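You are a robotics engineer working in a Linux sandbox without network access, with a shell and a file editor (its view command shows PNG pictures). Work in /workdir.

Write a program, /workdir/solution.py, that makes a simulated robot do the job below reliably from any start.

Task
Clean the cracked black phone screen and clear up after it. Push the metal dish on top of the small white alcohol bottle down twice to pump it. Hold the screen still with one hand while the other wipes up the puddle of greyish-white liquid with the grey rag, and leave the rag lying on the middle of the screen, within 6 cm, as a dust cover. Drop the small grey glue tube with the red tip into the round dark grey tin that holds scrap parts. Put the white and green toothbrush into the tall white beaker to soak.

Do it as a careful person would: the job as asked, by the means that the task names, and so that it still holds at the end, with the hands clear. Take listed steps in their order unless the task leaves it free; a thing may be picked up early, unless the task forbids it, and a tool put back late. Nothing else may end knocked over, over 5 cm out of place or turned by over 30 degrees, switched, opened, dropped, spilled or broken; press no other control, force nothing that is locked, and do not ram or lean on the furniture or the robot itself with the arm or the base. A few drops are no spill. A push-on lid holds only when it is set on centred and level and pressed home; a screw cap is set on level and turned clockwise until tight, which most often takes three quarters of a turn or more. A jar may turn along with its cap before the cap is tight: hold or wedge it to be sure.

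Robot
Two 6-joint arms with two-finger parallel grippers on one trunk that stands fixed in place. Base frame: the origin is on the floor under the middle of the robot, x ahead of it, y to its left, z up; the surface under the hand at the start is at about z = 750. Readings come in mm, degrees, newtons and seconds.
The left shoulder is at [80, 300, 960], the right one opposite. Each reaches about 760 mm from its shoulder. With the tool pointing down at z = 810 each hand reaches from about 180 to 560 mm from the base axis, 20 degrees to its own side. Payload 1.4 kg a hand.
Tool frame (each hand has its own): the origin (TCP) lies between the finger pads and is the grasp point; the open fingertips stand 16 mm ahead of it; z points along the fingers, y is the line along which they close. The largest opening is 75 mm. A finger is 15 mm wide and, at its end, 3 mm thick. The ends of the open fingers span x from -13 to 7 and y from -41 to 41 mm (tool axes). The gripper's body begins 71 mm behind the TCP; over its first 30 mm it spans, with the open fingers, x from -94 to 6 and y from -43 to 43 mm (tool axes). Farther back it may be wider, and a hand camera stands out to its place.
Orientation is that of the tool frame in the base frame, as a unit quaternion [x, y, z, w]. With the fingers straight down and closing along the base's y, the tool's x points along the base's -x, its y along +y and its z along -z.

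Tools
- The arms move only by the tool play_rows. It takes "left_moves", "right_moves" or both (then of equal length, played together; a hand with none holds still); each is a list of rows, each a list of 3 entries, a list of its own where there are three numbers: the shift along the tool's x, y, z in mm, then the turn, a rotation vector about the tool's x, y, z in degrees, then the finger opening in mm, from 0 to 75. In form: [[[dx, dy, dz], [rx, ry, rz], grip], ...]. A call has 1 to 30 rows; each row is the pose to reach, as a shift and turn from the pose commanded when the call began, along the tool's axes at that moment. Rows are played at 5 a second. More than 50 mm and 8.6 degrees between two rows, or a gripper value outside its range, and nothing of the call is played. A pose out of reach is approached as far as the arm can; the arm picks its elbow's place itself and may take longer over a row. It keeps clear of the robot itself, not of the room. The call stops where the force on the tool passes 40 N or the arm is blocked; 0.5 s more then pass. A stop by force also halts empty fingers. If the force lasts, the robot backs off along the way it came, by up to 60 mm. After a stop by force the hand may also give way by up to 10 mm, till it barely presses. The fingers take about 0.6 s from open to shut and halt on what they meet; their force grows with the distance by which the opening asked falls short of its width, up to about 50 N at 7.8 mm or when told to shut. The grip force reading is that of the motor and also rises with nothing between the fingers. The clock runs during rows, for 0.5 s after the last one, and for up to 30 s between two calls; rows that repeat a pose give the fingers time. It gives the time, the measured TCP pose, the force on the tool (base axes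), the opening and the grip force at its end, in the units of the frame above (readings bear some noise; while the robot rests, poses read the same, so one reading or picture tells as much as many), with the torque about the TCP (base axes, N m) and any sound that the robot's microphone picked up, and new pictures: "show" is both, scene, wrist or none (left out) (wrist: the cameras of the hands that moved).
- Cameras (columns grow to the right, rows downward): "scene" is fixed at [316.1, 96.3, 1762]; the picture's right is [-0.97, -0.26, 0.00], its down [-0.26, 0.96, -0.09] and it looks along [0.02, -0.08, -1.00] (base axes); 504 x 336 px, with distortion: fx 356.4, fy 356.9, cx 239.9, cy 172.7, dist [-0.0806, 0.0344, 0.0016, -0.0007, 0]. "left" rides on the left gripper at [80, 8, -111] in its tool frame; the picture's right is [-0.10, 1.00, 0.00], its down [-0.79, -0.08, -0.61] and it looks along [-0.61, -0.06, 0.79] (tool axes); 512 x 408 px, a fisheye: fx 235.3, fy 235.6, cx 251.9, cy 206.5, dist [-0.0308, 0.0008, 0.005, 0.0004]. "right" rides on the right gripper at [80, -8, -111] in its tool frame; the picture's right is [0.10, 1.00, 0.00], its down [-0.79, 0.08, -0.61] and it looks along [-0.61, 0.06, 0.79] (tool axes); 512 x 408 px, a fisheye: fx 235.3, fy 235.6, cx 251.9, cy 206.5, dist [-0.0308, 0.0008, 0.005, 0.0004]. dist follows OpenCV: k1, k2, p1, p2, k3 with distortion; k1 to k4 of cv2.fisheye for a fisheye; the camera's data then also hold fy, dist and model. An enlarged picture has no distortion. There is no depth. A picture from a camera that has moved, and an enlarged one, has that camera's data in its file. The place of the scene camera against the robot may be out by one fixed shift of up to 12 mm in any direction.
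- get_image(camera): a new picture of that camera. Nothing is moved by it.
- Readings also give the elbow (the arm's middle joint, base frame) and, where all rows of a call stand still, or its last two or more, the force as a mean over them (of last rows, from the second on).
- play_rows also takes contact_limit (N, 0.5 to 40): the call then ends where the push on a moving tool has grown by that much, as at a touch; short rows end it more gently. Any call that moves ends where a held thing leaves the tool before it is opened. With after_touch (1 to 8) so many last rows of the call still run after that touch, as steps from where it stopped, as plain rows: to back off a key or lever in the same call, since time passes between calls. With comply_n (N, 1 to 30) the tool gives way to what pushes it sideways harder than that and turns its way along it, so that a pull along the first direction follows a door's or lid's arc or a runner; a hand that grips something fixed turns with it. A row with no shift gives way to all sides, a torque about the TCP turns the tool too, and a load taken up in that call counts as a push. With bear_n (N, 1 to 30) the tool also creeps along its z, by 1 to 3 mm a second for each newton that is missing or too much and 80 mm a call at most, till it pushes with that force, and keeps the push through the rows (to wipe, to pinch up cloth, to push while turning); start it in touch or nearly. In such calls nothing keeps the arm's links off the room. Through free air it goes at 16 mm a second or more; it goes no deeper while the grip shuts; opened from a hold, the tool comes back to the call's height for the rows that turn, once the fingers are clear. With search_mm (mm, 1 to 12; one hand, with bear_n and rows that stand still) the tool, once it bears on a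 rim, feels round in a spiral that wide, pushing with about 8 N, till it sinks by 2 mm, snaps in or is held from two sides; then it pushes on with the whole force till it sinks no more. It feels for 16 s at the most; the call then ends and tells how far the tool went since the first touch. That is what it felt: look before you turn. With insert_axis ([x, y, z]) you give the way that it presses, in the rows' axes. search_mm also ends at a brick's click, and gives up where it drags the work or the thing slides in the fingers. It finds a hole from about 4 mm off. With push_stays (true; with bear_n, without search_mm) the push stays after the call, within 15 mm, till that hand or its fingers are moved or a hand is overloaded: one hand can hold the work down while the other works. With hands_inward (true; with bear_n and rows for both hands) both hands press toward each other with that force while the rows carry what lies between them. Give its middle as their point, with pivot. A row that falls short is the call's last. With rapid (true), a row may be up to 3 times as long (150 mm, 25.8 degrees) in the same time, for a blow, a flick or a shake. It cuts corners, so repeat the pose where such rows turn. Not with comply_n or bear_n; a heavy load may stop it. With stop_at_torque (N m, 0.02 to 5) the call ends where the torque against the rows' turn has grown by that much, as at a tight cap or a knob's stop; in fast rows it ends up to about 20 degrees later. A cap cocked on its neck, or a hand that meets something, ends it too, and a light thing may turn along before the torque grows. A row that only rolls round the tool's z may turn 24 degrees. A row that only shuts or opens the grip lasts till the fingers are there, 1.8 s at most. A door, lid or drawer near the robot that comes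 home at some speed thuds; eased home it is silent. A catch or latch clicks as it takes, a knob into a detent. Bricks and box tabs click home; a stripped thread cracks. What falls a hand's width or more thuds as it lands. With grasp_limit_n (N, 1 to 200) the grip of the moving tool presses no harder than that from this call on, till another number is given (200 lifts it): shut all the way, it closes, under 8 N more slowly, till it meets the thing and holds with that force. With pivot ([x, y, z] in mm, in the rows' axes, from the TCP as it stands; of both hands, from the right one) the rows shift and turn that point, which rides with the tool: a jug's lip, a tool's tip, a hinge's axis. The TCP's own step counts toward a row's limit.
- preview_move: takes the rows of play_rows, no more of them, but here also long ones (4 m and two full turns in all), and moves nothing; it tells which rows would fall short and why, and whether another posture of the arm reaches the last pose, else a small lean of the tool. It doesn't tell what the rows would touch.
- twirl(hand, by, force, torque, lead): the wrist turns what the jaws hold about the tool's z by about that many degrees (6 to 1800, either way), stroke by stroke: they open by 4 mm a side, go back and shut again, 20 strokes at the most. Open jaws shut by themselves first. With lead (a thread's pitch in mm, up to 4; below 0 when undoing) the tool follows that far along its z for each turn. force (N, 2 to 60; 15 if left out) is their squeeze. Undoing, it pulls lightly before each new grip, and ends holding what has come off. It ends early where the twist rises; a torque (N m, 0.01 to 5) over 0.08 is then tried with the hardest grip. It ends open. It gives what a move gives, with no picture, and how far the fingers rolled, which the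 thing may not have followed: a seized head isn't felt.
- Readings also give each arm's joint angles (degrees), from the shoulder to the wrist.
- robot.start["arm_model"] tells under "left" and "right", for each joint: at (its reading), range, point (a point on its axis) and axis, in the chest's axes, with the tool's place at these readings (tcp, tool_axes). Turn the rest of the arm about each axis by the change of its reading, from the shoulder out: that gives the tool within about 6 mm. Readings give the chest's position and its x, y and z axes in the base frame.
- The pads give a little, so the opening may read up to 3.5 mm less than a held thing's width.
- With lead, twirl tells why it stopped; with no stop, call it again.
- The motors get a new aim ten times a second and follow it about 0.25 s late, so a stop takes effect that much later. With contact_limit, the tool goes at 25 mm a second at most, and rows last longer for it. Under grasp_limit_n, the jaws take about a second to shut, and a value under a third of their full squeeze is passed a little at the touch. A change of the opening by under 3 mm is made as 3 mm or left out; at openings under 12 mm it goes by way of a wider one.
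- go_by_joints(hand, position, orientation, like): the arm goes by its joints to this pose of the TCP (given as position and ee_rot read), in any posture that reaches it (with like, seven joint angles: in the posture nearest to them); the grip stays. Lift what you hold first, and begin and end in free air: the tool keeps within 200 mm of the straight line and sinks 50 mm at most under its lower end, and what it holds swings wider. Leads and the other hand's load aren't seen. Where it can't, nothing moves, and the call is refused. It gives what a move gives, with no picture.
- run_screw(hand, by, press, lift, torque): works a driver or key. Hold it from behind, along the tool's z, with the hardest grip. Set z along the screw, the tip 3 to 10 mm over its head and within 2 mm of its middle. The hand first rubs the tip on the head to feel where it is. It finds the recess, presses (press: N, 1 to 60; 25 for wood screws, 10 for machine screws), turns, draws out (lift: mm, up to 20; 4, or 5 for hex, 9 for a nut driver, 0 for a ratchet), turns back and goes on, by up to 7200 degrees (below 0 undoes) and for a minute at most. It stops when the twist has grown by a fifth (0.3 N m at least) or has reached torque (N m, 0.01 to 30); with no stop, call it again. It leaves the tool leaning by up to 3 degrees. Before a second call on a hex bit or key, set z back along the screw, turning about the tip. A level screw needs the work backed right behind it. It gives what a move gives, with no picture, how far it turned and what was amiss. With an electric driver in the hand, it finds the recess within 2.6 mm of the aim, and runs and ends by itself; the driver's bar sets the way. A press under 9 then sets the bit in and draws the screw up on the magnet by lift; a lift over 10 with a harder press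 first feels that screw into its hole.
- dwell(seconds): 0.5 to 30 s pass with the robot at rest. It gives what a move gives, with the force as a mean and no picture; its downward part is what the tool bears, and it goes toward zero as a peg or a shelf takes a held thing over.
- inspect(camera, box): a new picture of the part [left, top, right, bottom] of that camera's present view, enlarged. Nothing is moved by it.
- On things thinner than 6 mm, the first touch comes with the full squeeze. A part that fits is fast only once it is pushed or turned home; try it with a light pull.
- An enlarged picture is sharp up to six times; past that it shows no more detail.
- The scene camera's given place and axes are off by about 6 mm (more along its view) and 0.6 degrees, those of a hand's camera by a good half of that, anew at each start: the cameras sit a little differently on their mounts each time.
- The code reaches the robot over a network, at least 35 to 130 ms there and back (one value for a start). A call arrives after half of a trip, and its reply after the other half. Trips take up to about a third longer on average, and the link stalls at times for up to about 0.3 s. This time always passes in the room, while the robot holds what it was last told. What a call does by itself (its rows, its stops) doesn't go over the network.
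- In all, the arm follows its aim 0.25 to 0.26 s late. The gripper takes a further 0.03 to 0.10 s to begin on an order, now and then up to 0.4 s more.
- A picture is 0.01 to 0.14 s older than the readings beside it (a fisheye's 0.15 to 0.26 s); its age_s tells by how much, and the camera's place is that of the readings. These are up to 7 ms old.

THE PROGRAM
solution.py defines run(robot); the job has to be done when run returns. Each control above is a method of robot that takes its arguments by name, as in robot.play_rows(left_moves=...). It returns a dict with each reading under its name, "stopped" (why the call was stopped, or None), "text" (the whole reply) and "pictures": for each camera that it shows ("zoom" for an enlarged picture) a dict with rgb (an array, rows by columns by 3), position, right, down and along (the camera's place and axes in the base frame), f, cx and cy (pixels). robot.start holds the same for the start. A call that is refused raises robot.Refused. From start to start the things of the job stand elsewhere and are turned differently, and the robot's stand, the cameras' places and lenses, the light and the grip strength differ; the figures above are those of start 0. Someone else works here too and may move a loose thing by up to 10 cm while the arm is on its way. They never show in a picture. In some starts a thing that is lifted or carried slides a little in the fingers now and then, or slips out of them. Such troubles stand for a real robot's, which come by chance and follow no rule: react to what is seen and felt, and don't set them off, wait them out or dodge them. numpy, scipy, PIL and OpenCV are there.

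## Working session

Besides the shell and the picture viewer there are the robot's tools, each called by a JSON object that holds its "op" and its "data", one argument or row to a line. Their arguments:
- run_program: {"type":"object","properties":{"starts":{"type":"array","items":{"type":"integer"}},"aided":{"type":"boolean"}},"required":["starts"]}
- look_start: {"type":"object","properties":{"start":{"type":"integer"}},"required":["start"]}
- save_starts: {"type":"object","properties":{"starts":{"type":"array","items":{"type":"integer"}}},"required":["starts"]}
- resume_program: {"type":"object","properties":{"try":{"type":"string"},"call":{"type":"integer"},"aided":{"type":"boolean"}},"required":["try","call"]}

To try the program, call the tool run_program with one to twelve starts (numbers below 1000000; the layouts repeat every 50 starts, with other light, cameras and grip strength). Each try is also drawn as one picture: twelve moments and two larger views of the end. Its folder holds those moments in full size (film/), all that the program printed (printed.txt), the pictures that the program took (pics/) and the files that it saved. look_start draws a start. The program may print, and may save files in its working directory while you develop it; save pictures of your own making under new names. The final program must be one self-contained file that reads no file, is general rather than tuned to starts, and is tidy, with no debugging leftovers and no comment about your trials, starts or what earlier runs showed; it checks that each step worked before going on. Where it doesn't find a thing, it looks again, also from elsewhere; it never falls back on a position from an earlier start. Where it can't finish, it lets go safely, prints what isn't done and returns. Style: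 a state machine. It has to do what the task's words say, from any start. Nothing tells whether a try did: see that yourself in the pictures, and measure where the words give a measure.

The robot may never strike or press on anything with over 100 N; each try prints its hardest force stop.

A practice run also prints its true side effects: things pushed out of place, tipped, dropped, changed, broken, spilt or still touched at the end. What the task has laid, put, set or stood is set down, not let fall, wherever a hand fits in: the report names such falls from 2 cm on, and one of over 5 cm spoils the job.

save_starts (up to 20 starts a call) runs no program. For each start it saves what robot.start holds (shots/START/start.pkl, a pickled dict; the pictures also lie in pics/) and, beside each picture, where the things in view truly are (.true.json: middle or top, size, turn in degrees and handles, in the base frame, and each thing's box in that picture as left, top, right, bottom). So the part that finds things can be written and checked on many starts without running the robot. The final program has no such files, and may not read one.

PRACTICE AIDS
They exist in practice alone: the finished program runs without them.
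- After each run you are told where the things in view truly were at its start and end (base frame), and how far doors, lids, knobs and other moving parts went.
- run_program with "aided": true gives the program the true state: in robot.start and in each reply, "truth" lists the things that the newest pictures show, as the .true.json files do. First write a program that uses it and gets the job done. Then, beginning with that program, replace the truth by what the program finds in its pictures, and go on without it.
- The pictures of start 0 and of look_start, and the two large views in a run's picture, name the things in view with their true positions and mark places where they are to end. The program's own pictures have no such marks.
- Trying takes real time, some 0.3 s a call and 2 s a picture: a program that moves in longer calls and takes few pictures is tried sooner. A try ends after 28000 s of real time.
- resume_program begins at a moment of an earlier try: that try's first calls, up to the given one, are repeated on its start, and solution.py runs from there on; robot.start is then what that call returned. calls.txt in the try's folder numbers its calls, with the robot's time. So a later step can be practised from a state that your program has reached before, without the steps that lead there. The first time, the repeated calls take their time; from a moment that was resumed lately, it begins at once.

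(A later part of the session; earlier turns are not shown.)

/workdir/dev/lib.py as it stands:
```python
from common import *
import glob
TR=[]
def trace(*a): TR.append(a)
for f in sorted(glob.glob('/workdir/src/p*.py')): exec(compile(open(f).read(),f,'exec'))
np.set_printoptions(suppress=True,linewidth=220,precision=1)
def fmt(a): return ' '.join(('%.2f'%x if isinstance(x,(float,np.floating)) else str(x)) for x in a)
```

{"op": "run_program", "data": {
  "starts": [40,41,42,43,44,45,46,47,48,49]
}}

```text
start 40: the program ran to its end; ended at 447 s after 236 calls; force stops 0; side effects: none; picture: runs/032_start40/film.png
truly, at the start (base frame, mm): alcohol dish middle [725.0, 75.0, 843.0], slid to -0.0 (shut 0.0, open 7.0); grey cleaning rag middle [383.0, -149.0, 767.0], its own corners [[352.0, -135.0, 762.0], [367.0, -123.0, 756.0], [358.0, -134.0, 756.0], [360.0, -149.0, 755.0]], 30% lying open; cracked phone screen middle [397.0, -37.0, 754.0], turned -93.0 degrees; small glue tube middle [399.0, 148.0, 754.0], turned 17.0 degrees; scrap tin middle [460.0, 224.0, 768.0], turned 177.0 degrees; cleaning brush middle [508.0, -174.0, 761.0], turned 45.0 degrees; waste water beaker middle [615.0, 70.0, 811.0], turned -90.0 degrees; heat switch middle [400.0, -425.0, 811.0], turned to -9.0 degrees (shut -9.0, open 9.0); tweezer leaf middle [439.0, -229.0, 757.0], turned to -0.0 degrees (shut 0.0, open 3.0); flux syringe middle [480.0, -267.0, 759.0], turned 26.0 degrees; cross precision screwdriver middle [487.0, -240.0, 759.0], turned 26.0 degrees; black tweezers middle [437.0, -232.0, 754.0], turned -132.0 degrees; dead camera module middle [443.0, 225.0, 757.0], turned -143.0 degrees; dead camera module middle [460.0, 216.0, 757.0],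 turned -163.0 degrees; flux brush middle [502.0, -244.0, 756.0], turned 26.0 degrees; vacuum switch middle [400.0, -455.0, 811.0], turned to -9.0 degrees (shut -9.0, open 9.0)
truly, at the end (base frame, mm): alcohol dish middle [730.0, 73.0, 843.0], slid to -0.0 (shut 0.0, open 7.0); grey cleaning rag middle [404.0, -60.0, 764.0], its own corners [[355.0, -45.0, 762.0], [365.0, -50.0, 768.0], [437.0, -32.0, 764.0], [425.0, -25.0, 758.0]], 51% lying open; cracked phone screen middle [400.0, -42.0, 754.0], turned -95.0 degrees; small glue tube middle [457.0, 228.0, 761.0], turned -45.0 degrees; scrap tin middle [460.0, 224.0, 768.0], turned 177.0 degrees; cleaning brush middle [619.0, 74.0, 819.0], turned -143.0 degrees; waste water beaker middle [615.0, 70.0, 811.0], turned -90.0 degrees; heat switch middle [400.0, -425.0, 811.0], turned to -9.0 degrees (shut -9.0, open 9.0); microscope head middle [517.0, 520.0, 961.0], slid to 30.0 (shut 0.0, open 30.0); vacuum switch middle [400.0, -455.0, 811.0], turned to -9.0 degrees (shut -9.0, open 9.0); focus knob middle [572.0, 488.0, 962.0], turned to 269.8 degrees (shut 0.0, open 270.0); tweezer leaf middle [439.0, -229.0, 757.0], turned to -0.0 degrees (shut 0.0, open 3.0); dead camera module middle [443.0, 225.0, 757.0], turned -143.0 degrees; cross precision screwdriver middle [487.0, -240.0, 759.0], turned 26.0 degrees; flux syringe middle [480.0, -267.0, 759.0], turned 26.0 degrees; black tweezers middle [436.0, -232.0, 754.0], turned -131.0 degrees
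truly, parts that move: alcohol dish slides from 0 (shut) to 7 (open) mm: -0 at the start, -0 to 7 on the way, -0 at the end; heat switch turns from -9 (shut) to 9 (open) degrees: -9 at the start, -9 to -9 on the way, -9 at the end; tweezer leaf turns from 0 (shut) to 3 (open) degrees: -0 at the start, -0 to -0 on the way, -0 at the end; vacuum switch turns from -9 (shut) to 9 (open) degrees: -9 at the start, -9 to -9 on the way, -9 at the end; microscope head slides from 0 (shut) to 30 (open) mm: 30 at the start, 30 to 30 on the way, 30 at the end; focus knob turns from 0 (shut) to 270 (open) degrees: 269.8 at the start, 269.8 to 269.8 on the way, 269.8 at the end; temperature dial turns from 0 (shut) to 270 (open) degrees: -0 at the start, -0 to -0 on the way, -0 at the end; flip phone lid turns from 0 (shut) to 160 (open) degrees: -0 at the start, -0 to -0 on the way, -0 at the end
The job is done.

start 41: the program ran to its end; ended at 466 s after 243 calls; force stops 0; side effects: none; picture: runs/032_start41/film.png
truly, at the start (base frame, mm): alcohol dish middle [725.0, 75.0, 843.0], slid to -0.0 (shut 0.0, open 7.0); grey cleaning rag middle [383.0, -149.0, 767.0], its own corners [[352.0, -135.0, 762.0], [367.0, -123.0, 756.0], [358.0, -134.0, 756.0], [360.0, -149.0, 755.0]], 30% lying open; cracked phone screen middle [397.0, -37.0, 754.0], turned -93.0 degrees; small glue tube middle [369.0, 170.0, 754.0], turned -163.0 degrees; scrap tin middle [450.0, 235.0, 768.0], turned -90.0 degrees; cleaning brush middle [508.0, -174.0, 761.0], turned 45.0 degrees; waste water beaker middle [615.0, 70.0, 811.0], turned -90.0 degrees; heat switch middle [400.0, -425.0, 811.0], turned to -9.0 degrees (shut -9.0, open 9.0); tweezer leaf middle [439.0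, -229.0, 757.0], turned to -0.0 degrees (shut 0.0, open 3.0); dead camera module middle [450.0, 252.0, 757.0], turned -90.0 degrees; flux syringe middle [480.0, -267.0, 759.0], turned 26.0 degrees; cross precision screwdriver middle [487.0, -240.0, 759.0], turned 26.0 degrees; black tweezers middle [437.0, -232.0, 754.0], turned -132.0 degrees; dead camera module middle [458.0, 235.0, 757.0], turned -70.0 degrees; dead camera module middle [450.0, 218.0, 757.0], turned -50.0 degrees; flux brush middle [502.0, -244.0, 756.0], turned 26.0 degrees
truly, at the end (base frame, mm): alcohol dish middle [725.0, 75.0, 843.0], slid to -0.0 (shut 0.0, open 7.0); grey cleaning rag middle [406.0, -64.0, 767.0], its own corners [[358.0, -56.0, 757.0], [368.0, -69.0, 787.0], [413.0, -33.0, 767.0], [412.0, -30.0, 763.0]], 48% lying open; cracked phone screen middle [399.0, -40.0, 754.0], turned -94.0 degrees; small glue tube middle [447.0, 230.0, 761.0], turned 163.0 degrees; scrap tin middle [450.0, 235.0, 768.0], turned -90.0 degrees; cleaning brush middle [618.0, 75.0, 819.0], turned -145.0 degrees; waste water beaker middle [615.0, 70.0, 811.0], turned -90.0 degrees; heat switch middle [400.0, -425.0, 811.0], turned to -9.0 degrees (shut -9.0, open 9.0); microscope head middle [517.0, 520.0, 961.0], slid to 30.0 (shut 0.0, open 30.0); vacuum switch middle [400.0, -455.0, 811.0], turned to -9.0 degrees (shut -9.0, open 9.0); focus knob middle [572.0, 488.0, 962.0], turned to 269.8 degrees (shut 0.0, open 270.0); dead camera module middle [450.0, 252.0, 757.0], turned -90.0 degrees; tweezer leaf middle [439.0, -229.0, 757.0], turned to -0.0 degrees (shut 0.0, open 3.0); dead camera module middle [458.0, 235.0, 757.0], turned -70.0 degrees; dead camera module middle [450.0, 217.0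, 757.0], turned -50.0 degrees; temperature dial middle [399.0, -575.0, 818.0], turned to -0.0 degrees (shut 0.0, open 270.0)
truly, parts that move: alcohol dish slides from 0 (shut) to 7 (open) mm: -0 at the start, -0 to 7 on the way, -0 at the end; heat switch turns from -9 (shut) to 9 (open) degrees: -9 at the start, -9 to -9 on the way, -9 at the end; tweezer leaf turns from 0 (shut) to 3 (open) degrees: -0 at the start, -0 to -0 on the way, -0 at the end; vacuum switch turns from -9 (shut) to 9 (open) degrees: -9 at the start, -9 to -9 on the way, -9 at the end; microscope head slides from 0 (shut) to 30 (open) mm: 30 at the start, 30 to 30 on the way, 30 at the end; focus knob turns from 0 (shut) to 270 (open) degrees: 269.8 at the start, 269.8 to 269.8 on the way, 269.8 at the end; flip phone lid turns from 0 (shut) to 160 (open) degrees: -0 at the start, -0 to -0 on the way, -0 at the end; temperature dial turns from 0 (shut) to 270 (open) degrees: -0 at the start, -0 to -0 on the way, -0 at the end
The job is done.

start 42: the program ran to its end; ended at 440 s after 237 calls; force stops 0; side effects: none; picture: runs/032_start42/film.png
truly, at the start (base frame, mm): alcohol dish middle [625.0, 75.0, 843.0], slid to -0.0 (shut 0.0, open 7.0); grey cleaning rag middle [283.0, -149.0, 767.0], its own corners [[252.0, -135.0, 762.0], [267.0, -123.0, 756.0], [258.0, -134.0, 756.0], [260.0, -149.0, 755.0]], 30% lying open; cracked phone screen middle [297.0, -37.0, 754.0], turned -93.0 degrees; small glue tube middle [286.0, 132.0, 754.0], turned 179.0 degrees; scrap tin middle [350.0, 235.0, 768.0], turned -90.0 degrees; cleaning brush middle [408.0, -174.0, 761.0], turned 45.0 degrees; waste water beaker middle [515.0, 70.0, 811.0], turned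 -90.0 degrees; flux syringe middle [380.0, -267.0, 759.0], turned 26.0 degrees; cross precision screwdriver middle [387.0, -240.0, 759.0], turned 26.0 degrees; flux brush middle [402.0, -244.0, 756.0], turned 26.0 degrees; dead camera module middle [350.0, 252.0, 757.0], turned -90.0 degrees; dead camera module middle [358.0, 235.0, 757.0], turned -70.0 degrees; steel probe middle [398.0, -224.0, 755.0], turned 18.0 degrees; tweezer leaf middle [339.0, -229.0, 757.0], turned to -0.0 degrees (shut 0.0, open 3.0); nylon pry stick middle [402.0, -210.0, 754.0], turned 26.0 degrees; dead camera module middle [350.0, 218.0, 757.0], turned -50.0 degrees
truly, at the end (base frame, mm): alcohol dish middle [632.0, 72.0, 843.0], slid to -0.0 (shut 0.0, open 7.0); grey cleaning rag middle [300.0, -40.0, 774.0], its own corners [[270.0, -27.0, 778.0], [298.0, -18.0, 774.0], [284.0, -13.0, 762.0], [286.0, -21.0, 759.0]], 27% lying open; cracked phone screen middle [300.0, -36.0, 754.0], turned -93.0 degrees; small glue tube middle [344.0, 231.0, 760.0], turned 153.0 degrees; scrap tin middle [350.0, 235.0, 768.0], turned -90.0 degrees; cleaning brush middle [520.0, 70.0, 819.0], turned -153.0 degrees; waste water beaker middle [515.0, 70.0, 811.0], turned -90.0 degrees; microscope head middle [417.0, 520.0, 961.0], slid to 30.0 (shut 0.0, open 30.0); focus knob middle [472.0, 488.0, 962.0], turned to 269.8 degrees (shut 0.0, open 270.0); heat switch middle [300.0, -425.0, 811.0], turned to -9.0 degrees (shut -9.0, open 9.0); vacuum switch middle [300.0, -455.0, 811.0], turned to -9.0 degrees (shut -9.0, open 9.0); dead camera module middle [350.0, 252.0, 757.0], turned -90.0 degrees; flux syringe middle [380.0, -267.0, 759.0], turned 26.0 degrees; dead camera module middle [358.0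, 235.0, 757.0], turned -70.0 degrees; cross precision screwdriver middle [387.0, -240.0, 759.0], turned 26.0 degrees; dead camera module middle [350.0, 217.0, 757.0], turned -50.0 degrees
truly, parts that move: alcohol dish slides from 0 (shut) to 7 (open) mm: -0 at the start, -0 to 7 on the way, -0 at the end; tweezer leaf turns from 0 (shut) to 3 (open) degrees: -0 at the start, -0 to -0 on the way, -0 at the end; microscope head slides from 0 (shut) to 30 (open) mm: 30 at the start, 30 to 30 on the way, 30 at the end; focus knob turns from 0 (shut) to 270 (open) degrees: 269.8 at the start, 269.8 to 269.8 on the way, 269.8 at the end; heat switch turns from -9 (shut) to 9 (open) degrees: -9 at the start, -9 to -9 on the way, -9 at the end; vacuum switch turns from -9 (shut) to 9 (open) degrees: -9 at the start, -9 to -9 on the way, -9 at the end; flip phone lid turns from 0 (shut) to 160 (open) degrees: -0 at the start, -0 to -0 on the way, -0 at the end; temperature dial turns from 0 (shut) to 270 (open) degrees: -0 at the start, -0 to -0 on the way, -0 at the end
The job is done.

start 43: the program ran to its end; ended at 436 s after 219 calls; force stops 0; side effects: none; picture: runs/032_start43/film.png
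truly, at the start (base frame, mm): alcohol dish middle [675.0, 125.0, 843.0], slid to -0.0 (shut 0.0, open 7.0); grey cleaning rag middle [333.0, -99.0, 767.0], its own corners [[302.0, -85.0, 762.0], [317.0, -73.0, 756.0], [308.0, -84.0, 756.0], [310.0, -99.0, 755.0]], 30% lying open; cracked phone screen middle [347.0, 13.0, 754.0], turned -93.0 degrees; small glue tube middle [381.0, 199.0, 754.0], turned -26.0 degrees; scrap tin middle [400.0, 285.0, 768.0], turned -90.0 degrees; cleaning brush middle [458.0, -124.0, 761.0], turned 45.0 degrees; waste water beaker middle [565.0, 120.0, 811.0], turned -90.0 degrees; heat switch middle [350.0, -375.0, 811.0], turned to -9.0 degrees (shut -9.0, open 9.0); dead camera module middle [400.0, 302.0, 757.0], turned -90.0 degrees; dead camera module middle [408.0, 285.0, 757.0], turned -70.0 degrees; dead camera module middle [400.0, 268.0, 757.0], turned -50.0 degrees; vacuum switch middle [350.0, -405.0, 811.0], turned to -9.0 degrees (shut -9.0, open 9.0); flux syringe middle [430.0, -217.0, 759.0], turned 26.0 degrees; cross precision screwdriver middle [437.0, -190.0, 759.0], turned 26.0 degrees; flux brush middle [452.0, -194.0, 756.0], turned 26.0 degrees; tweezer leaf middle [389.0, -179.0, 757.0], turned to -0.0 degrees (shut 0.0, open 3.0)
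truly, at the end (base frame, mm): alcohol dish middle [675.0, 125.0, 843.0], slid to -0.0 (shut 0.0, open 7.0); grey cleaning rag middle [347.0, 8.0, 774.0], its own corners [[316.0, 19.0, 772.0], [339.0, 33.0, 770.0], [329.0, 32.0, 759.0], [329.0, 17.0, 758.0]], 29% lying open; cracked phone screen middle [350.0, 11.0, 754.0], turned -93.0 degrees; small glue tube middle [395.0, 284.0, 763.0], turned 3.0 degrees; scrap tin middle [400.0, 285.0, 768.0], turned -90.0 degrees; cleaning brush middle [569.0, 124.0, 819.0], turned -142.0 degrees; waste water beaker middle [565.0, 120.0, 811.0], turned -90.0 degrees; heat switch middle [350.0, -375.0, 811.0], turned to -9.0 degrees (shut -9.0, open 9.0); vacuum switch middle [350.0, -405.0, 811.0], turned to -9.0 degrees (shut -9.0, open 9.0); microscope head middle [467.0, 570.0, 961.0], slid to 30.0 (shut 0.0, open 30.0); focus knob middle [522.0, 538.0, 962.0], turned to 269.8 degrees (shut 0.0, open 270.0); temperature dial middle [349.0, -525.0, 818.0], turned to -0.0 degrees (shut 0.0, open 270.0); dead camera module middle [400.0, 302.0, 757.0], turned -90.0 degrees; heated screen separator middle [412.0, -455.0, 790.0], turned -90.0 degrees; dead camera module middle [408.0, 285.0, 757.0], turned -70.0 degrees; dead camera module middle [400.0, 268.0, 757.0], turned -50.0 degrees
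truly, parts that move: alcohol dish slides from 0 (shut) to 7 (open) mm: -0 at the start, -0 to 7 on the way, -0 at the end; heat switch turns from -9 (shut) to 9 (open) degrees: -9 at the start, -9 to -9 on the way, -9 at the end; vacuum switch turns from -9 (shut) to 9 (open) degrees: -9 at the start, -9 to -9 on the way, -9 at the end; tweezer leaf turns from 0 (shut) to 3 (open) degrees: -0 at the start, -0 to -0 on the way, -0 at the end; microscope head slides from 0 (shut) to 30 (open) mm: 30 at the start, 30 to 30 on the way, 30 at the end; focus knob turns from 0 (shut) to 270 (open) degrees: 269.8 at the start, 269.8 to 269.8 on the way, 269.8 at the end; temperature dial turns from 0 (shut) to 270 (open) degrees: -0 at the start, -0 to -0 on the way, -0 at the end; flip phone lid turns from 0 (shut) to 160 (open) degrees: -0 at the start, -0 to -0 on the way, -0 at the end
The job is done.

start 44: the program ran to its end; ended at 629 s after 399 calls; force stops 0; side effects: none; picture: runs/032_start44/film.png
truly, at the start (base frame, mm): alcohol dish middle [675.0, 25.0, 843.0], slid to -0.0 (shut 0.0, open 7.0); grey cleaning rag middle [333.0, -199.0, 767.0], its own corners [[302.0, -185.0, 762.0], [317.0, -173.0, 756.0], [308.0, -184.0, 756.0], [310.0, -199.0, 755.0]], 30% lying open; cracked phone screen middle [347.0, -87.0, 754.0], turned -93.0 degrees; small glue tube middle [386.0, 96.0, 754.0], turned 165.0 degrees; scrap tin middle [400.0, 185.0, 768.0], turned -90.0 degrees; cleaning brush middle [458.0, -224.0, 761.0], turned 45.0 degrees; waste water beaker middle [565.0, 20.0, 811.0], turned -90.0 degrees; cross precision screwdriver middle [437.0, -290.0, 759.0], turned 26.0 degrees; flux syringe middle [430.0, -317.0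, 759.0], turned 26.0 degrees; tweezer leaf middle [389.0, -279.0, 757.0], turned to -0.0 degrees (shut 0.0, open 3.0); black tweezers middle [387.0, -282.0, 754.0], turned -132.0 degrees; flux brush middle [452.0, -294.0, 756.0], turned 26.0 degrees; steel probe middle [448.0, -274.0, 755.0], turned 18.0 degrees; nylon pry stick middle [452.0, -260.0, 754.0], turned 26.0 degrees; dead camera module middle [400.0, 202.0, 757.0], turned -90.0 degrees; dead camera module middle [408.0, 185.0, 757.0], turned -70.0 degrees
truly, at the end (base frame, mm): alcohol dish middle [676.0, 24.0, 843.0], slid to -0.0 (shut 0.0, open 7.0); grey cleaning rag middle [344.0, -91.0, 774.0], its own corners [[312.0, -76.0, 778.0], [340.0, -65.0, 775.0], [332.0, -64.0, 767.0], [331.0, -72.0, 758.0]], 26% lying open; cracked phone screen middle [349.0, -88.0, 754.0], turned -94.0 degrees; small glue tube middle [398.0, 181.0, 761.0], turned 163.0 degrees; scrap tin middle [400.0, 185.0, 768.0], turned -90.0 degrees; cleaning brush middle [569.0, 23.0, 819.0], turned -140.0 degrees; waste water beaker middle [565.0, 20.0, 811.0], turned -90.0 degrees; microscope head middle [467.0, 470.0, 961.0], slid to 30.0 (shut 0.0, open 30.0); focus knob middle [522.0, 438.0, 962.0], turned to 269.8 degrees (shut 0.0, open 270.0); heat switch middle [350.0, -475.0, 811.0], turned to -9.0 degrees (shut -9.0, open 9.0); vacuum switch middle [350.0, -505.0, 811.0], turned to -9.0 degrees (shut -9.0, open 9.0); tweezer leaf middle [389.0, -279.0, 757.0], turned to -0.0 degrees (shut 0.0, open 3.0); cross precision screwdriver middle [437.0, -290.0, 759.0], turned 26.0 degrees; black tweezers middle [386.0, -282.0, 754.0], turned -131.0 degrees; flux syringe middle [430.0, -317.0, 759.0], turned 26.0 degrees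; flux brush middle [452.0, -294.0, 756.0], turned 26.0 degrees
truly, parts that move: alcohol dish slides from 0 (shut) to 7 (open) mm: -0 at the start, -0 to 7 on the way, -0 at the end; tweezer leaf turns from 0 (shut) to 3 (open) degrees: -0 at the start, -0 to -0 on the way, -0 at the end; heat switch turns from -9 (shut) to 9 (open) degrees: -9 at the start, -9 to -9 on the way, -9 at the end; microscope head slides from 0 (shut) to 30 (open) mm: 30 at the start, 30 to 30 on the way, 30 at the end; focus knob turns from 0 (shut) to 270 (open) degrees: 269.8 at the start, 269.8 to 269.8 on the way, 269.8 at the end; vacuum switch turns from -9 (shut) to 9 (open) degrees: -9 at the start, -9 to -9 on the way, -9 at the end; flip phone lid turns from 0 (shut) to 160 (open) degrees: -0 at the start, -0 to -0 on the way, -0 at the end
The job is done.

start 45: the program ran to its end; ended at 429 s after 219 calls; force stops 0; side effects: none; picture: runs/032_start45/film.png
truly, at the start (base frame, mm): alcohol dish middle [675.0, 75.0, 843.0], slid to -0.0 (shut 0.0, open 7.0); grey cleaning rag middle [333.0, -149.0, 767.0], its own corners [[302.0, -135.0, 762.0], [317.0, -123.0, 756.0], [308.0, -134.0, 756.0], [310.0, -149.0, 755.0]], 30% lying open; cracked phone screen middle [347.0, -37.0, 754.0], turned -93.0 degrees; small glue tube middle [362.0, 148.0, 754.0], turned -35.0 degrees; scrap tin middle [400.0, 235.0, 768.0], turned -90.0 degrees; cleaning brush middle [458.0, -174.0, 761.0], turned 45.0 degrees; waste water beaker middle [565.0, 70.0, 811.0], turned -90.0 degrees; flux syringe middle [430.0, -267.0, 759.0], turned 26.0 degrees; dead camera module middle [400.0, 252.0, 757.0], turned -90.0 degrees; cross precision screwdriver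 middle [437.0, -240.0, 759.0], turned 26.0 degrees; dead camera module middle [408.0, 235.0, 757.0], turned -70.0 degrees; tweezer leaf middle [389.0, -229.0, 757.0], turned to -0.0 degrees (shut 0.0, open 3.0); flux brush middle [452.0, -244.0, 756.0], turned 26.0 degrees; dead camera module middle [400.0, 218.0, 757.0], turned -50.0 degrees; black tweezers middle [387.0, -232.0, 754.0], turned -132.0 degrees; heat switch middle [350.0, -425.0, 811.0], turned to -9.0 degrees (shut -9.0, open 9.0)
truly, at the end (base frame, mm): alcohol dish middle [675.0, 75.0, 843.0], slid to -0.0 (shut 0.0, open 7.0); grey cleaning rag middle [350.0, -39.0, 771.0], its own corners [[394.0, -48.0, 757.0], [381.0, -59.0, 765.0], [306.0, -62.0, 768.0], [318.0, -51.0, 757.0]], 41% lying open; cracked phone screen middle [346.0, -39.0, 754.0], turned -94.0 degrees; small glue tube middle [394.0, 230.0, 761.0], turned -9.0 degrees; scrap tin middle [399.0, 235.0, 768.0], turned -90.0 degrees; cleaning brush middle [569.0, 73.0, 819.0], turned -141.0 degrees; waste water beaker middle [565.0, 70.0, 811.0], turned -90.0 degrees; microscope head middle [467.0, 520.0, 961.0], slid to 30.0 (shut 0.0, open 30.0); heat switch middle [350.0, -425.0, 811.0], turned to -9.0 degrees (shut -9.0, open 9.0); focus knob middle [522.0, 488.0, 962.0], turned to 269.8 degrees (shut 0.0, open 270.0); vacuum switch middle [350.0, -455.0, 811.0], turned to -9.0 degrees (shut -9.0, open 9.0); dead camera module middle [399.0, 252.0, 757.0], turned -90.0 degrees; tweezer leaf middle [389.0, -229.0, 757.0], turned to -0.0 degrees (shut 0.0, open 3.0); flux syringe middle [430.0, -267.0, 759.0], turned 26.0 degrees; cross precision screwdriver middle [437.0, -240.0, 759.0], turned 26.0 degrees; dead camera module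 middle [407.0, 235.0, 757.0], turned -70.0 degrees
truly, parts that move: alcohol dish slides from 0 (shut) to 7 (open) mm: -0 at the start, -0 to 7 on the way, -0 at the end; tweezer leaf turns from 0 (shut) to 3 (open) degrees: -0 at the start, -0 to -0 on the way, -0 at the end; heat switch turns from -9 (shut) to 9 (open) degrees: -9 at the start, -9 to -9 on the way, -9 at the end; vacuum switch turns from -9 (shut) to 9 (open) degrees: -9 at the start, -9 to -9 on the way, -9 at the end; microscope head slides from 0 (shut) to 30 (open) mm: 30 at the start, 30 to 30 on the way, 30 at the end; focus knob turns from 0 (shut) to 270 (open) degrees: 269.8 at the start, 269.8 to 269.8 on the way, 269.8 at the end; flip phone lid turns from 0 (shut) to 160 (open) degrees: -0 at the start, -0 to -0 on the way, -0 at the end
The job is done.

start 46: the program ran to its end; ended at 447 s after 235 calls; force stops 0; side effects: label scrap was pushed out of place; label scrap was pushed out of place; picture: runs/032_start46/film.png
truly, at the start (base frame, mm): alcohol dish middle [625.0, 75.0, 843.0], slid to -0.0 (shut 0.0, open 7.0); grey cleaning rag middle [283.0, -149.0, 767.0], its own corners [[252.0, -135.0, 762.0], [267.0, -123.0, 756.0], [258.0, -134.0, 756.0], [260.0, -149.0, 755.0]], 30% lying open; cracked phone screen middle [297.0, -37.0, 754.0], turned -93.0 degrees; small glue tube middle [325.0, 143.0, 754.0], turned -167.0 degrees; scrap tin middle [350.0, 235.0, 768.0], turned -90.0 degrees; cleaning brush middle [408.0, -174.0, 761.0], turned 45.0 degrees; waste water beaker middle [515.0, 70.0, 811.0], turned -90.0 degrees; flux syringe middle [380.0, -267.0, 759.0], turned 26.0 degrees; cross precision screwdriver middle [387.0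, -240.0, 759.0], turned 26.0 degrees; flux brush middle [402.0, -244.0, 756.0], turned 26.0 degrees; dead camera module middle [350.0, 252.0, 757.0], turned -90.0 degrees; steel probe middle [398.0, -224.0, 755.0], turned 18.0 degrees; dead camera module middle [358.0, 235.0, 757.0], turned -70.0 degrees; tweezer leaf middle [339.0, -229.0, 757.0], turned to -0.0 degrees (shut 0.0, open 3.0); nylon pry stick middle [402.0, -210.0, 754.0], turned 26.0 degrees; black tweezers middle [337.0, -232.0, 754.0], turned -132.0 degrees
truly, at the end (base frame, mm): alcohol dish middle [637.0, 70.0, 843.0], slid to -0.0 (shut 0.0, open 7.0); grey cleaning rag middle [315.0, -55.0, 763.0], its own corners [[266.0, -52.0, 760.0], [275.0, -57.0, 765.0], [332.0, -14.0, 769.0], [329.0, -18.0, 762.0]], 52% lying open; cracked phone screen middle [302.0, -39.0, 754.0], turned -95.0 degrees; small glue tube middle [346.0, 231.0, 760.0], turned 160.0 degrees; scrap tin middle [350.0, 235.0, 768.0], turned -90.0 degrees; cleaning brush middle [520.0, 71.0, 819.0], turned -145.0 degrees; waste water beaker middle [515.0, 70.0, 811.0], turned -90.0 degrees; microscope head middle [417.0, 520.0, 961.0], slid to 30.0 (shut 0.0, open 30.0); focus knob middle [472.0, 488.0, 962.0], turned to 269.8 degrees (shut 0.0, open 270.0); heat switch middle [300.0, -425.0, 811.0], turned to -9.0 degrees (shut -9.0, open 9.0); vacuum switch middle [300.0, -455.0, 811.0], turned to -9.0 degrees (shut -9.0, open 9.0); dead camera module middle [350.0, 252.0, 757.0], turned -90.0 degrees; dead camera module middle [358.0, 235.0, 757.0], turned -70.0 degrees; flux syringe middle [380.0, -267.0, 759.0], turned 26.0 degrees; cross precision screwdriver middle [387.0, -240.0, 759.0], turned 26.0 degrees; dead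 camera module middle [350.0, 218.0, 757.0], turned -50.0 degrees
truly, parts that move: alcohol dish slides from 0 (shut) to 7 (open) mm: -0 at the start, -0 to 7 on the way, -0 at the end; tweezer leaf turns from 0 (shut) to 3 (open) degrees: -0 at the start, -0 to -0 on the way, -0 at the end; microscope head slides from 0 (shut) to 30 (open) mm: 30 at the start, 30 to 30 on the way, 30 at the end; focus knob turns from 0 (shut) to 270 (open) degrees: 269.8 at the start, 269.8 to 269.8 on the way, 269.8 at the end; heat switch turns from -9 (shut) to 9 (open) degrees: -9 at the start, -9 to -9 on the way, -9 at the end; vacuum switch turns from -9 (shut) to 9 (open) degrees: -9 at the start, -9 to -9 on the way, -9 at the end; flip phone lid turns from 0 (shut) to 160 (open) degrees: -0 at the start, -0 to -0 on the way, -0 at the end
The job is done.

start 47: the program ran to its end; ended at 453 s after 233 calls; force stops 0; side effects: none; picture: runs/032_start47/film.png
truly, at the start (base frame, mm): alcohol dish middle [725.0, 75.0, 843.0], slid to -0.0 (shut 0.0, open 7.0); grey cleaning rag middle [383.0, -149.0, 767.0], its own corners [[352.0, -135.0, 762.0], [367.0, -123.0, 756.0], [358.0, -134.0, 756.0], [360.0, -149.0, 755.0]], 30% lying open; cracked phone screen middle [397.0, -37.0, 754.0], turned -93.0 degrees; small glue tube middle [381.0, 219.0, 754.0], turned -65.0 degrees; scrap tin middle [453.0, 216.0, 768.0], turned 88.0 degrees; cleaning brush middle [508.0, -174.0, 761.0], turned 45.0 degrees; waste water beaker middle [615.0, 70.0, 811.0], turned -90.0 degrees; heat switch middle [400.0, -425.0, 811.0], turned to -9.0 degrees (shut -9.0, open 9.0); tweezer leaf middle [439.0, -229.0, 757.0], turned to -0.0 degrees (shut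 0.0, open 3.0); flux syringe middle [480.0, -267.0, 759.0], turned 26.0 degrees; cross precision screwdriver middle [487.0, -240.0, 759.0], turned 26.0 degrees; dead camera module middle [454.0, 233.0, 757.0], turned 128.0 degrees; black tweezers middle [437.0, -232.0, 754.0], turned -132.0 degrees; dead camera module middle [445.0, 216.0, 757.0], turned 108.0 degrees; flux brush middle [502.0, -244.0, 756.0], turned 26.0 degrees; vacuum switch middle [400.0, -455.0, 811.0], turned to -9.0 degrees (shut -9.0, open 9.0)
truly, at the end (base frame, mm): alcohol dish middle [725.0, 75.0, 843.0], slid to -0.0 (shut 0.0, open 7.0); grey cleaning rag middle [406.0, -39.0, 766.0], its own corners [[362.0, -16.0, 758.0], [369.0, -20.0, 769.0], [442.0, -10.0, 773.0], [422.0, -28.0, 757.0]], 48% lying open; cracked phone screen middle [400.0, -36.0, 754.0], turned -94.0 degrees; small glue tube middle [452.0, 207.0, 758.0], turned 3.0 degrees; scrap tin middle [453.0, 216.0, 768.0], turned 88.0 degrees; cleaning brush middle [618.0, 75.0, 819.0], turned -157.0 degrees; waste water beaker middle [615.0, 70.0, 811.0], turned -90.0 degrees; heat switch middle [400.0, -425.0, 811.0], turned to -9.0 degrees (shut -9.0, open 9.0); microscope head middle [517.0, 520.0, 961.0], slid to 30.0 (shut 0.0, open 30.0); vacuum switch middle [400.0, -455.0, 811.0], turned to -9.0 degrees (shut -9.0, open 9.0); focus knob middle [572.0, 488.0, 962.0], turned to 269.8 degrees (shut 0.0, open 270.0); tweezer leaf middle [439.0, -229.0, 757.0], turned to -0.0 degrees (shut 0.0, open 3.0); dead camera module middle [453.0, 233.0, 757.0], turned 128.0 degrees; dead camera module middle [445.0, 218.0, 757.0], turned 108.0 degrees; cross precision screwdriver middle [487.0, -240.0, 759.0], turned 26.0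 degrees; flux syringe middle [480.0, -267.0, 759.0], turned 26.0 degrees
truly, parts that move: alcohol dish slides from 0 (shut) to 7 (open) mm: -0 at the start, -0 to 7 on the way, -0 at the end; heat switch turns from -9 (shut) to 9 (open) degrees: -9 at the start, -9 to -9 on the way, -9 at the end; tweezer leaf turns from 0 (shut) to 3 (open) degrees: -0 at the start, -0 to -0 on the way, -0 at the end; vacuum switch turns from -9 (shut) to 9 (open) degrees: -9 at the start, -9 to -9 on the way, -9 at the end; microscope head slides from 0 (shut) to 30 (open) mm: 30 at the start, 30 to 30 on the way, 30 at the end; focus knob turns from 0 (shut) to 270 (open) degrees: 269.8 at the start, 269.8 to 269.8 on the way, 269.8 at the end; flip phone lid turns from 0 (shut) to 160 (open) degrees: -0 at the start, -0 to -0 on the way, -0 at the end
The job is done.

start 48: the program ran to its end; ended at 469 s after 249 calls; force stops 0; side effects: none; picture: runs/032_start48/film.png
truly, at the start (base frame, mm): alcohol dish middle [675.0, 75.0, 843.0], slid to -0.0 (shut 0.0, open 7.0); grey cleaning rag middle [333.0, -149.0, 767.0], its own corners [[302.0, -135.0, 762.0], [317.0, -123.0, 756.0], [308.0, -134.0, 756.0], [310.0, -149.0, 755.0]], 30% lying open; cracked phone screen middle [347.0, -37.0, 754.0], turned -93.0 degrees; small glue tube middle [391.0, 155.0, 754.0], turned -153.0 degrees; scrap tin middle [400.0, 235.0, 768.0], turned -90.0 degrees; cleaning brush middle [458.0, -174.0, 761.0], turned 45.0 degrees; waste water beaker middle [565.0, 70.0, 811.0], turned -90.0 degrees; flux syringe middle [430.0, -267.0, 759.0], turned 26.0 degrees; dead camera module middle [400.0, 252.0, 757.0], turned -90.0 degrees; cross precision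 screwdriver middle [437.0, -240.0, 759.0], turned 26.0 degrees; dead camera module middle [408.0, 235.0, 757.0], turned -70.0 degrees; tweezer leaf middle [389.0, -229.0, 757.0], turned to -0.0 degrees (shut 0.0, open 3.0); flux brush middle [452.0, -244.0, 756.0], turned 26.0 degrees; dead camera module middle [400.0, 218.0, 757.0], turned -50.0 degrees; black tweezers middle [387.0, -232.0, 754.0], turned -132.0 degrees; heat switch middle [350.0, -425.0, 811.0], turned to -9.0 degrees (shut -9.0, open 9.0)
truly, at the end (base frame, mm): alcohol dish middle [678.0, 74.0, 843.0], slid to -0.0 (shut 0.0, open 7.0); grey cleaning rag middle [353.0, -42.0, 774.0], its own corners [[323.0, -29.0, 781.0], [350.0, -20.0, 773.0], [335.0, -16.0, 760.0], [337.0, -24.0, 758.0]], 28% lying open; cracked phone screen middle [350.0, -40.0, 754.0], turned -94.0 degrees; small glue tube middle [396.0, 230.0, 758.0], turned 150.0 degrees; scrap tin middle [400.0, 235.0, 768.0], turned -90.0 degrees; cleaning brush middle [570.0, 73.0, 819.0], turned -140.0 degrees; waste water beaker middle [565.0, 70.0, 811.0], turned -90.0 degrees; microscope head middle [467.0, 520.0, 961.0], slid to 30.0 (shut 0.0, open 30.0); heat switch middle [350.0, -425.0, 811.0], turned to -9.0 degrees (shut -9.0, open 9.0); focus knob middle [522.0, 488.0, 962.0], turned to 269.8 degrees (shut 0.0, open 270.0); vacuum switch middle [350.0, -455.0, 811.0], turned to -9.0 degrees (shut -9.0, open 9.0); tweezer leaf middle [389.0, -229.0, 757.0], turned to -0.0 degrees (shut 0.0, open 3.0); dead camera module middle [400.0, 252.0, 757.0], turned -90.0 degrees; flux syringe middle [430.0, -267.0, 759.0], turned 26.0 degrees; cross precision screwdriver middle [437.0, -240.0, 759.0], turned 26.0 degrees; dead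 camera module middle [409.0, 236.0, 757.0], turned -69.0 degrees
truly, parts that move: alcohol dish slides from 0 (shut) to 7 (open) mm: -0 at the start, -0 to 7 on the way, -0 at the end; tweezer leaf turns from 0 (shut) to 3 (open) degrees: -0 at the start, -0 to -0 on the way, -0 at the end; heat switch turns from -9 (shut) to 9 (open) degrees: -9 at the start, -9 to -9 on the way, -9 at the end; vacuum switch turns from -9 (shut) to 9 (open) degrees: -9 at the start, -9 to -9 on the way, -9 at the end; microscope head slides from 0 (shut) to 30 (open) mm: 30 at the start, 30 to 30 on the way, 30 at the end; focus knob turns from 0 (shut) to 270 (open) degrees: 269.8 at the start, 269.8 to 269.8 on the way, 269.8 at the end; flip phone lid turns from 0 (shut) to 160 (open) degrees: -0 at the start, -0 to -0 on the way, -0 at the end
The job is done.

start 49: the program ran to its end; ended at 449 s after 239 calls; force stops 0; side effects: none; picture: runs/032_start49/film.png
truly, at the start (base frame, mm): alcohol dish middle [725.0, 75.0, 843.0], slid to -0.0 (shut 0.0, open 7.0); grey cleaning rag middle [383.0, -149.0, 767.0], its own corners [[352.0, -135.0, 762.0], [367.0, -123.0, 756.0], [358.0, -134.0, 756.0], [360.0, -149.0, 755.0]], 30% lying open; cracked phone screen middle [397.0, -37.0, 754.0], turned -93.0 degrees; small glue tube middle [378.0, 203.0, 754.0], turned -77.0 degrees; scrap tin middle [450.0, 235.0, 768.0], turned -90.0 degrees; cleaning brush middle [508.0, -174.0, 761.0], turned 45.0 degrees; waste water beaker middle [615.0, 70.0, 811.0], turned -90.0 degrees; heat switch middle [400.0, -425.0, 811.0], turned to -9.0 degrees (shut -9.0, open 9.0); dead camera module middle [450.0, 252.0, 757.0], turned -90.0 degrees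; tweezer leaf middle [439.0, -229.0, 757.0], turned to -0.0 degrees (shut 0.0, open 3.0); flux syringe middle [480.0, -267.0, 759.0], turned 26.0 degrees; cross precision screwdriver middle [487.0, -240.0, 759.0], turned 26.0 degrees; dead camera module middle [458.0, 235.0, 757.0], turned -70.0 degrees; black tweezers middle [437.0, -232.0, 754.0], turned -132.0 degrees; dead camera module middle [450.0, 218.0, 757.0], turned -50.0 degrees; flux brush middle [502.0, -244.0, 756.0], turned 26.0 degrees
truly, at the end (base frame, mm): alcohol dish middle [726.0, 74.0, 843.0], slid to -0.0 (shut 0.0, open 7.0); grey cleaning rag middle [390.0, -48.0, 764.0], its own corners [[355.0, -85.0, 759.0], [351.0, -62.0, 765.0], [386.0, 0.0, 763.0], [381.0, -14.0, 761.0]], 53% lying open; cracked phone screen middle [397.0, -36.0, 754.0], turned -93.0 degrees; small glue tube middle [446.0, 234.0, 762.0], turned 0.0 degrees; scrap tin middle [449.0, 239.0, 768.0], turned -89.0 degrees; cleaning brush middle [618.0, 75.0, 819.0], turned -145.0 degrees; waste water beaker middle [615.0, 70.0, 811.0], turned -90.0 degrees; heat switch middle [400.0, -425.0, 811.0], turned to -9.0 degrees (shut -9.0, open 9.0); vacuum switch middle [400.0, -455.0, 811.0], turned to -9.0 degrees (shut -9.0, open 9.0); microscope head middle [517.0, 520.0, 961.0], slid to 30.0 (shut 0.0, open 30.0); focus knob middle [572.0, 488.0, 962.0], turned to 269.8 degrees (shut 0.0, open 270.0); dead camera module middle [449.0, 257.0, 757.0], turned -89.0 degrees; tweezer leaf middle [439.0, -229.0, 757.0], turned to -0.0 degrees (shut 0.0, open 3.0); temperature dial middle [399.0, -575.0, 818.0], turned to -0.0 degrees (shut 0.0, open 270.0); dead camera module middle [457.0, 240.0, 757.0], turned -69.0 degrees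; dead camera module middle [449.0, 222.0, 757.0], turned -49.0 degrees
truly, parts that move: alcohol dish slides from 0 (shut) to 7 (open) mm: -0 at the start, -0 to 7 on the way, -0 at the end; heat switch turns from -9 (shut) to 9 (open) degrees: -9 at the start, -9 to -9 on the way, -9 at the end; tweezer leaf turns from 0 (shut) to 3 (open) degrees: -0 at the start, -0 to -0 on the way, -0 at the end; vacuum switch turns from -9 (shut) to 9 (open) degrees: -9 at the start, -9 to -9 on the way, -9 at the end; microscope head slides from 0 (shut) to 30 (open) mm: 30 at the start, 30 to 30 on the way, 30 at the end; focus knob turns from 0 (shut) to 270 (open) degrees: 269.8 at the start, 269.8 to 269.8 on the way, 269.8 at the end; flip phone lid turns from 0 (shut) to 160 (open) degrees: -0 at the start, -0 to -0 on the way, -0 at the end; temperature dial turns from 0 (shut) to 270 (open) degrees: -0 at the start, -0 to -0 on the way, -0 at the end
The job is done.
```

```bash
cd /workdir; ls; ls runs | tail -15; diff solution.py final_v2.py && echo same; wc -l solution.py src/*
```

```text
dev
final_v1.py
final_v2.py
pics
runs
shots
solution.py
src
src_011
src_v1
start0
view
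031_start59
031_start62
031_start67
031_start73
031_start77
032_start40
032_start41
032_start42
032_start43
032_start44
032_start45
032_start46
032_start47
032_start48
032_start49
same
  1605 solution.py
   104 src/p1_head.py
   292 src/p2_cams.py
   257 src/p3_find.py
   299 src/p4_arm.py
   669 src/p5_job.py
  3226 total
```

```bash
cd /workdir; ls runs/032_start46 runs/032_start46/pics runs/032_start46/film; cat runs/032_start46/printed.txt; cat dev/endview.py
```

```text
runs/032_start46:
calls.txt
film
film.png
pics
printed.txt
solution.py

runs/032_start46/film:
00_0s.png
01_28s.png
02_54s.png
03_82s.png
04_110s.png
05_153s.png
06_188s.png
07_235s.png
08_292s.png
09_340s.png
10_406s.png
11_447s.png

runs/032_start46/pics:
000_left.json
000_left.png
000_right.json
000_right.png
000_scene.json
000_scene.png
004_scene.json
004_scene.png
005_zoom.json
005_zoom.png
006_zoom.json
006_zoom.png
007_zoom.json
007_zoom.png
008_zoom.json
008_zoom.png
009_zoom.json
009_zoom.png
010_zoom.json
010_zoom.png
014_left.json
014_left.png
017_left.json
017_left.png
030_right.json
030_right.png
032_right.json
032_right.png
043_left.json
043_left.png
045_left.json
045_left.png
049_left.json
049_left.png
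103_left.json
103_left.png
104_right.json
104_right.png
115_scene.json
115_scene.png
116_zoom.json
116_zoom.png
117_zoom.json
117_zoom.png
118_zoom.json
118_zoom.png
119_zoom.json
119_zoom.png
120_zoom.json
120_zoom.png
121_zoom.json
121_zoom.png
125_left.json
125_left.png
127_left.json
127_left.png
135_right.json
135_right.png
137_right.json
137_right.png
141_right.json
141_right.png
175_scene.json
175_scene.png
176_zoom.json
176_zoom.png
177_zoom.json
177_zoom.png
178_zoom.json
178_zoom.png
179_zoom.json
179_zoom.png
180_zoom.json
180_zoom.png
181_zoom.json
181_zoom.png
182_scene.json
182_scene.png
183_zoom.json
183_zoom.png
184_zoom.json
184_zoom.png
185_zoom.json
185_zoom.png
186_zoom.json
186_zoom.png
187_zoom.json
187_zoom.png
188_zoom.json
188_zoom.png
190_left.json
190_left.png
192_left.json
192_left.png
200_left.json
200_left.png
202_left.json
202_left.png
207_left.json
207_left.png
210_scene.json
210_scene.png
211_zoom.json
211_zoom.png
212_zoom.json
212_zoom.png
213_zoom.json
213_zoom.png
214_zoom.json
214_zoom.png
215_zoom.json
215_zoom.png
216_zoom.json
216_zoom.png
218_right.json
218_right.png
220_right.json
220_right.png
229_right.json
229_right.png
237_right.json
237_right.png
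239_right.json
239_right.png
247_right.json
247_right.png
250_right.json
250_right.png
257_scene.json
257_scene.png
258_zoom.json
258_zoom.png
259_zoom.json
259_zoom.png
260_zoom.json
260_zoom.png
261_zoom.json
261_zoom.png
262_zoom.json
262_zoom.png
263_zoom.json
263_zoom.png
264_scene.json
264_scene.png
265_zoom.json
265_zoom.png
266_zoom.json
266_zoom.png
267_zoom.json
267_zoom.png
268_zoom.json
268_zoom.png
269_zoom.json
269_zoom.png
270_zoom.json
270_zoom.png
The job is done.
from lib import *
import lib,sys
lib.trace=lambda *a:None
def pic(f):
    d=json.load(open(f[:-4]+'.json')); d['rgb']=np.array(Image.open(f).convert('RGB')); return View(d)
ims=[]
for d in sorted(glob.glob('/workdir/runs/'+sys.argv[1])):
    fs=sorted(glob.glob(d+'/pics/*.png')); num=lambda f:int(os.path.basename(f)[:3])
    sc=[i for i,f in enumerate(fs) if f.endswith('scene.png')]
    def batch(i):
        v=[pic(fs[i])]
        for f in fs[i+1:]:
            if not f.endswith('zoom.png'): break
            v.append(pic(f))
        return v
    first,last=batch(sc[1]),batch(sc[-1]); s=find_screen(first,BENCH)
    pairs=[(a,b) for a,b in zip(fs,fs[1:]) if a.endswith('left.png') and b.endswith('right.png') and num(b)==num(a)+1]
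    row=[Plan(v,np.array([s.place[:2]-[58,105],s.place[:2]+[58,105]]),SCREEN_Z,0.8).rgb for v in (first,[pic(pairs[-1][1])],last)]
    row=[np.uint8(255*(np.ascontiguousarray(i[:144,:262][:,::-1][::-1])/255.)**0.5) for i in row]
    cv2.putText(row[0],d.split('start')[-1],(2,14),0,.5,(255,255,0),1); ims+=row
save('g1',grid(ims,6))
```

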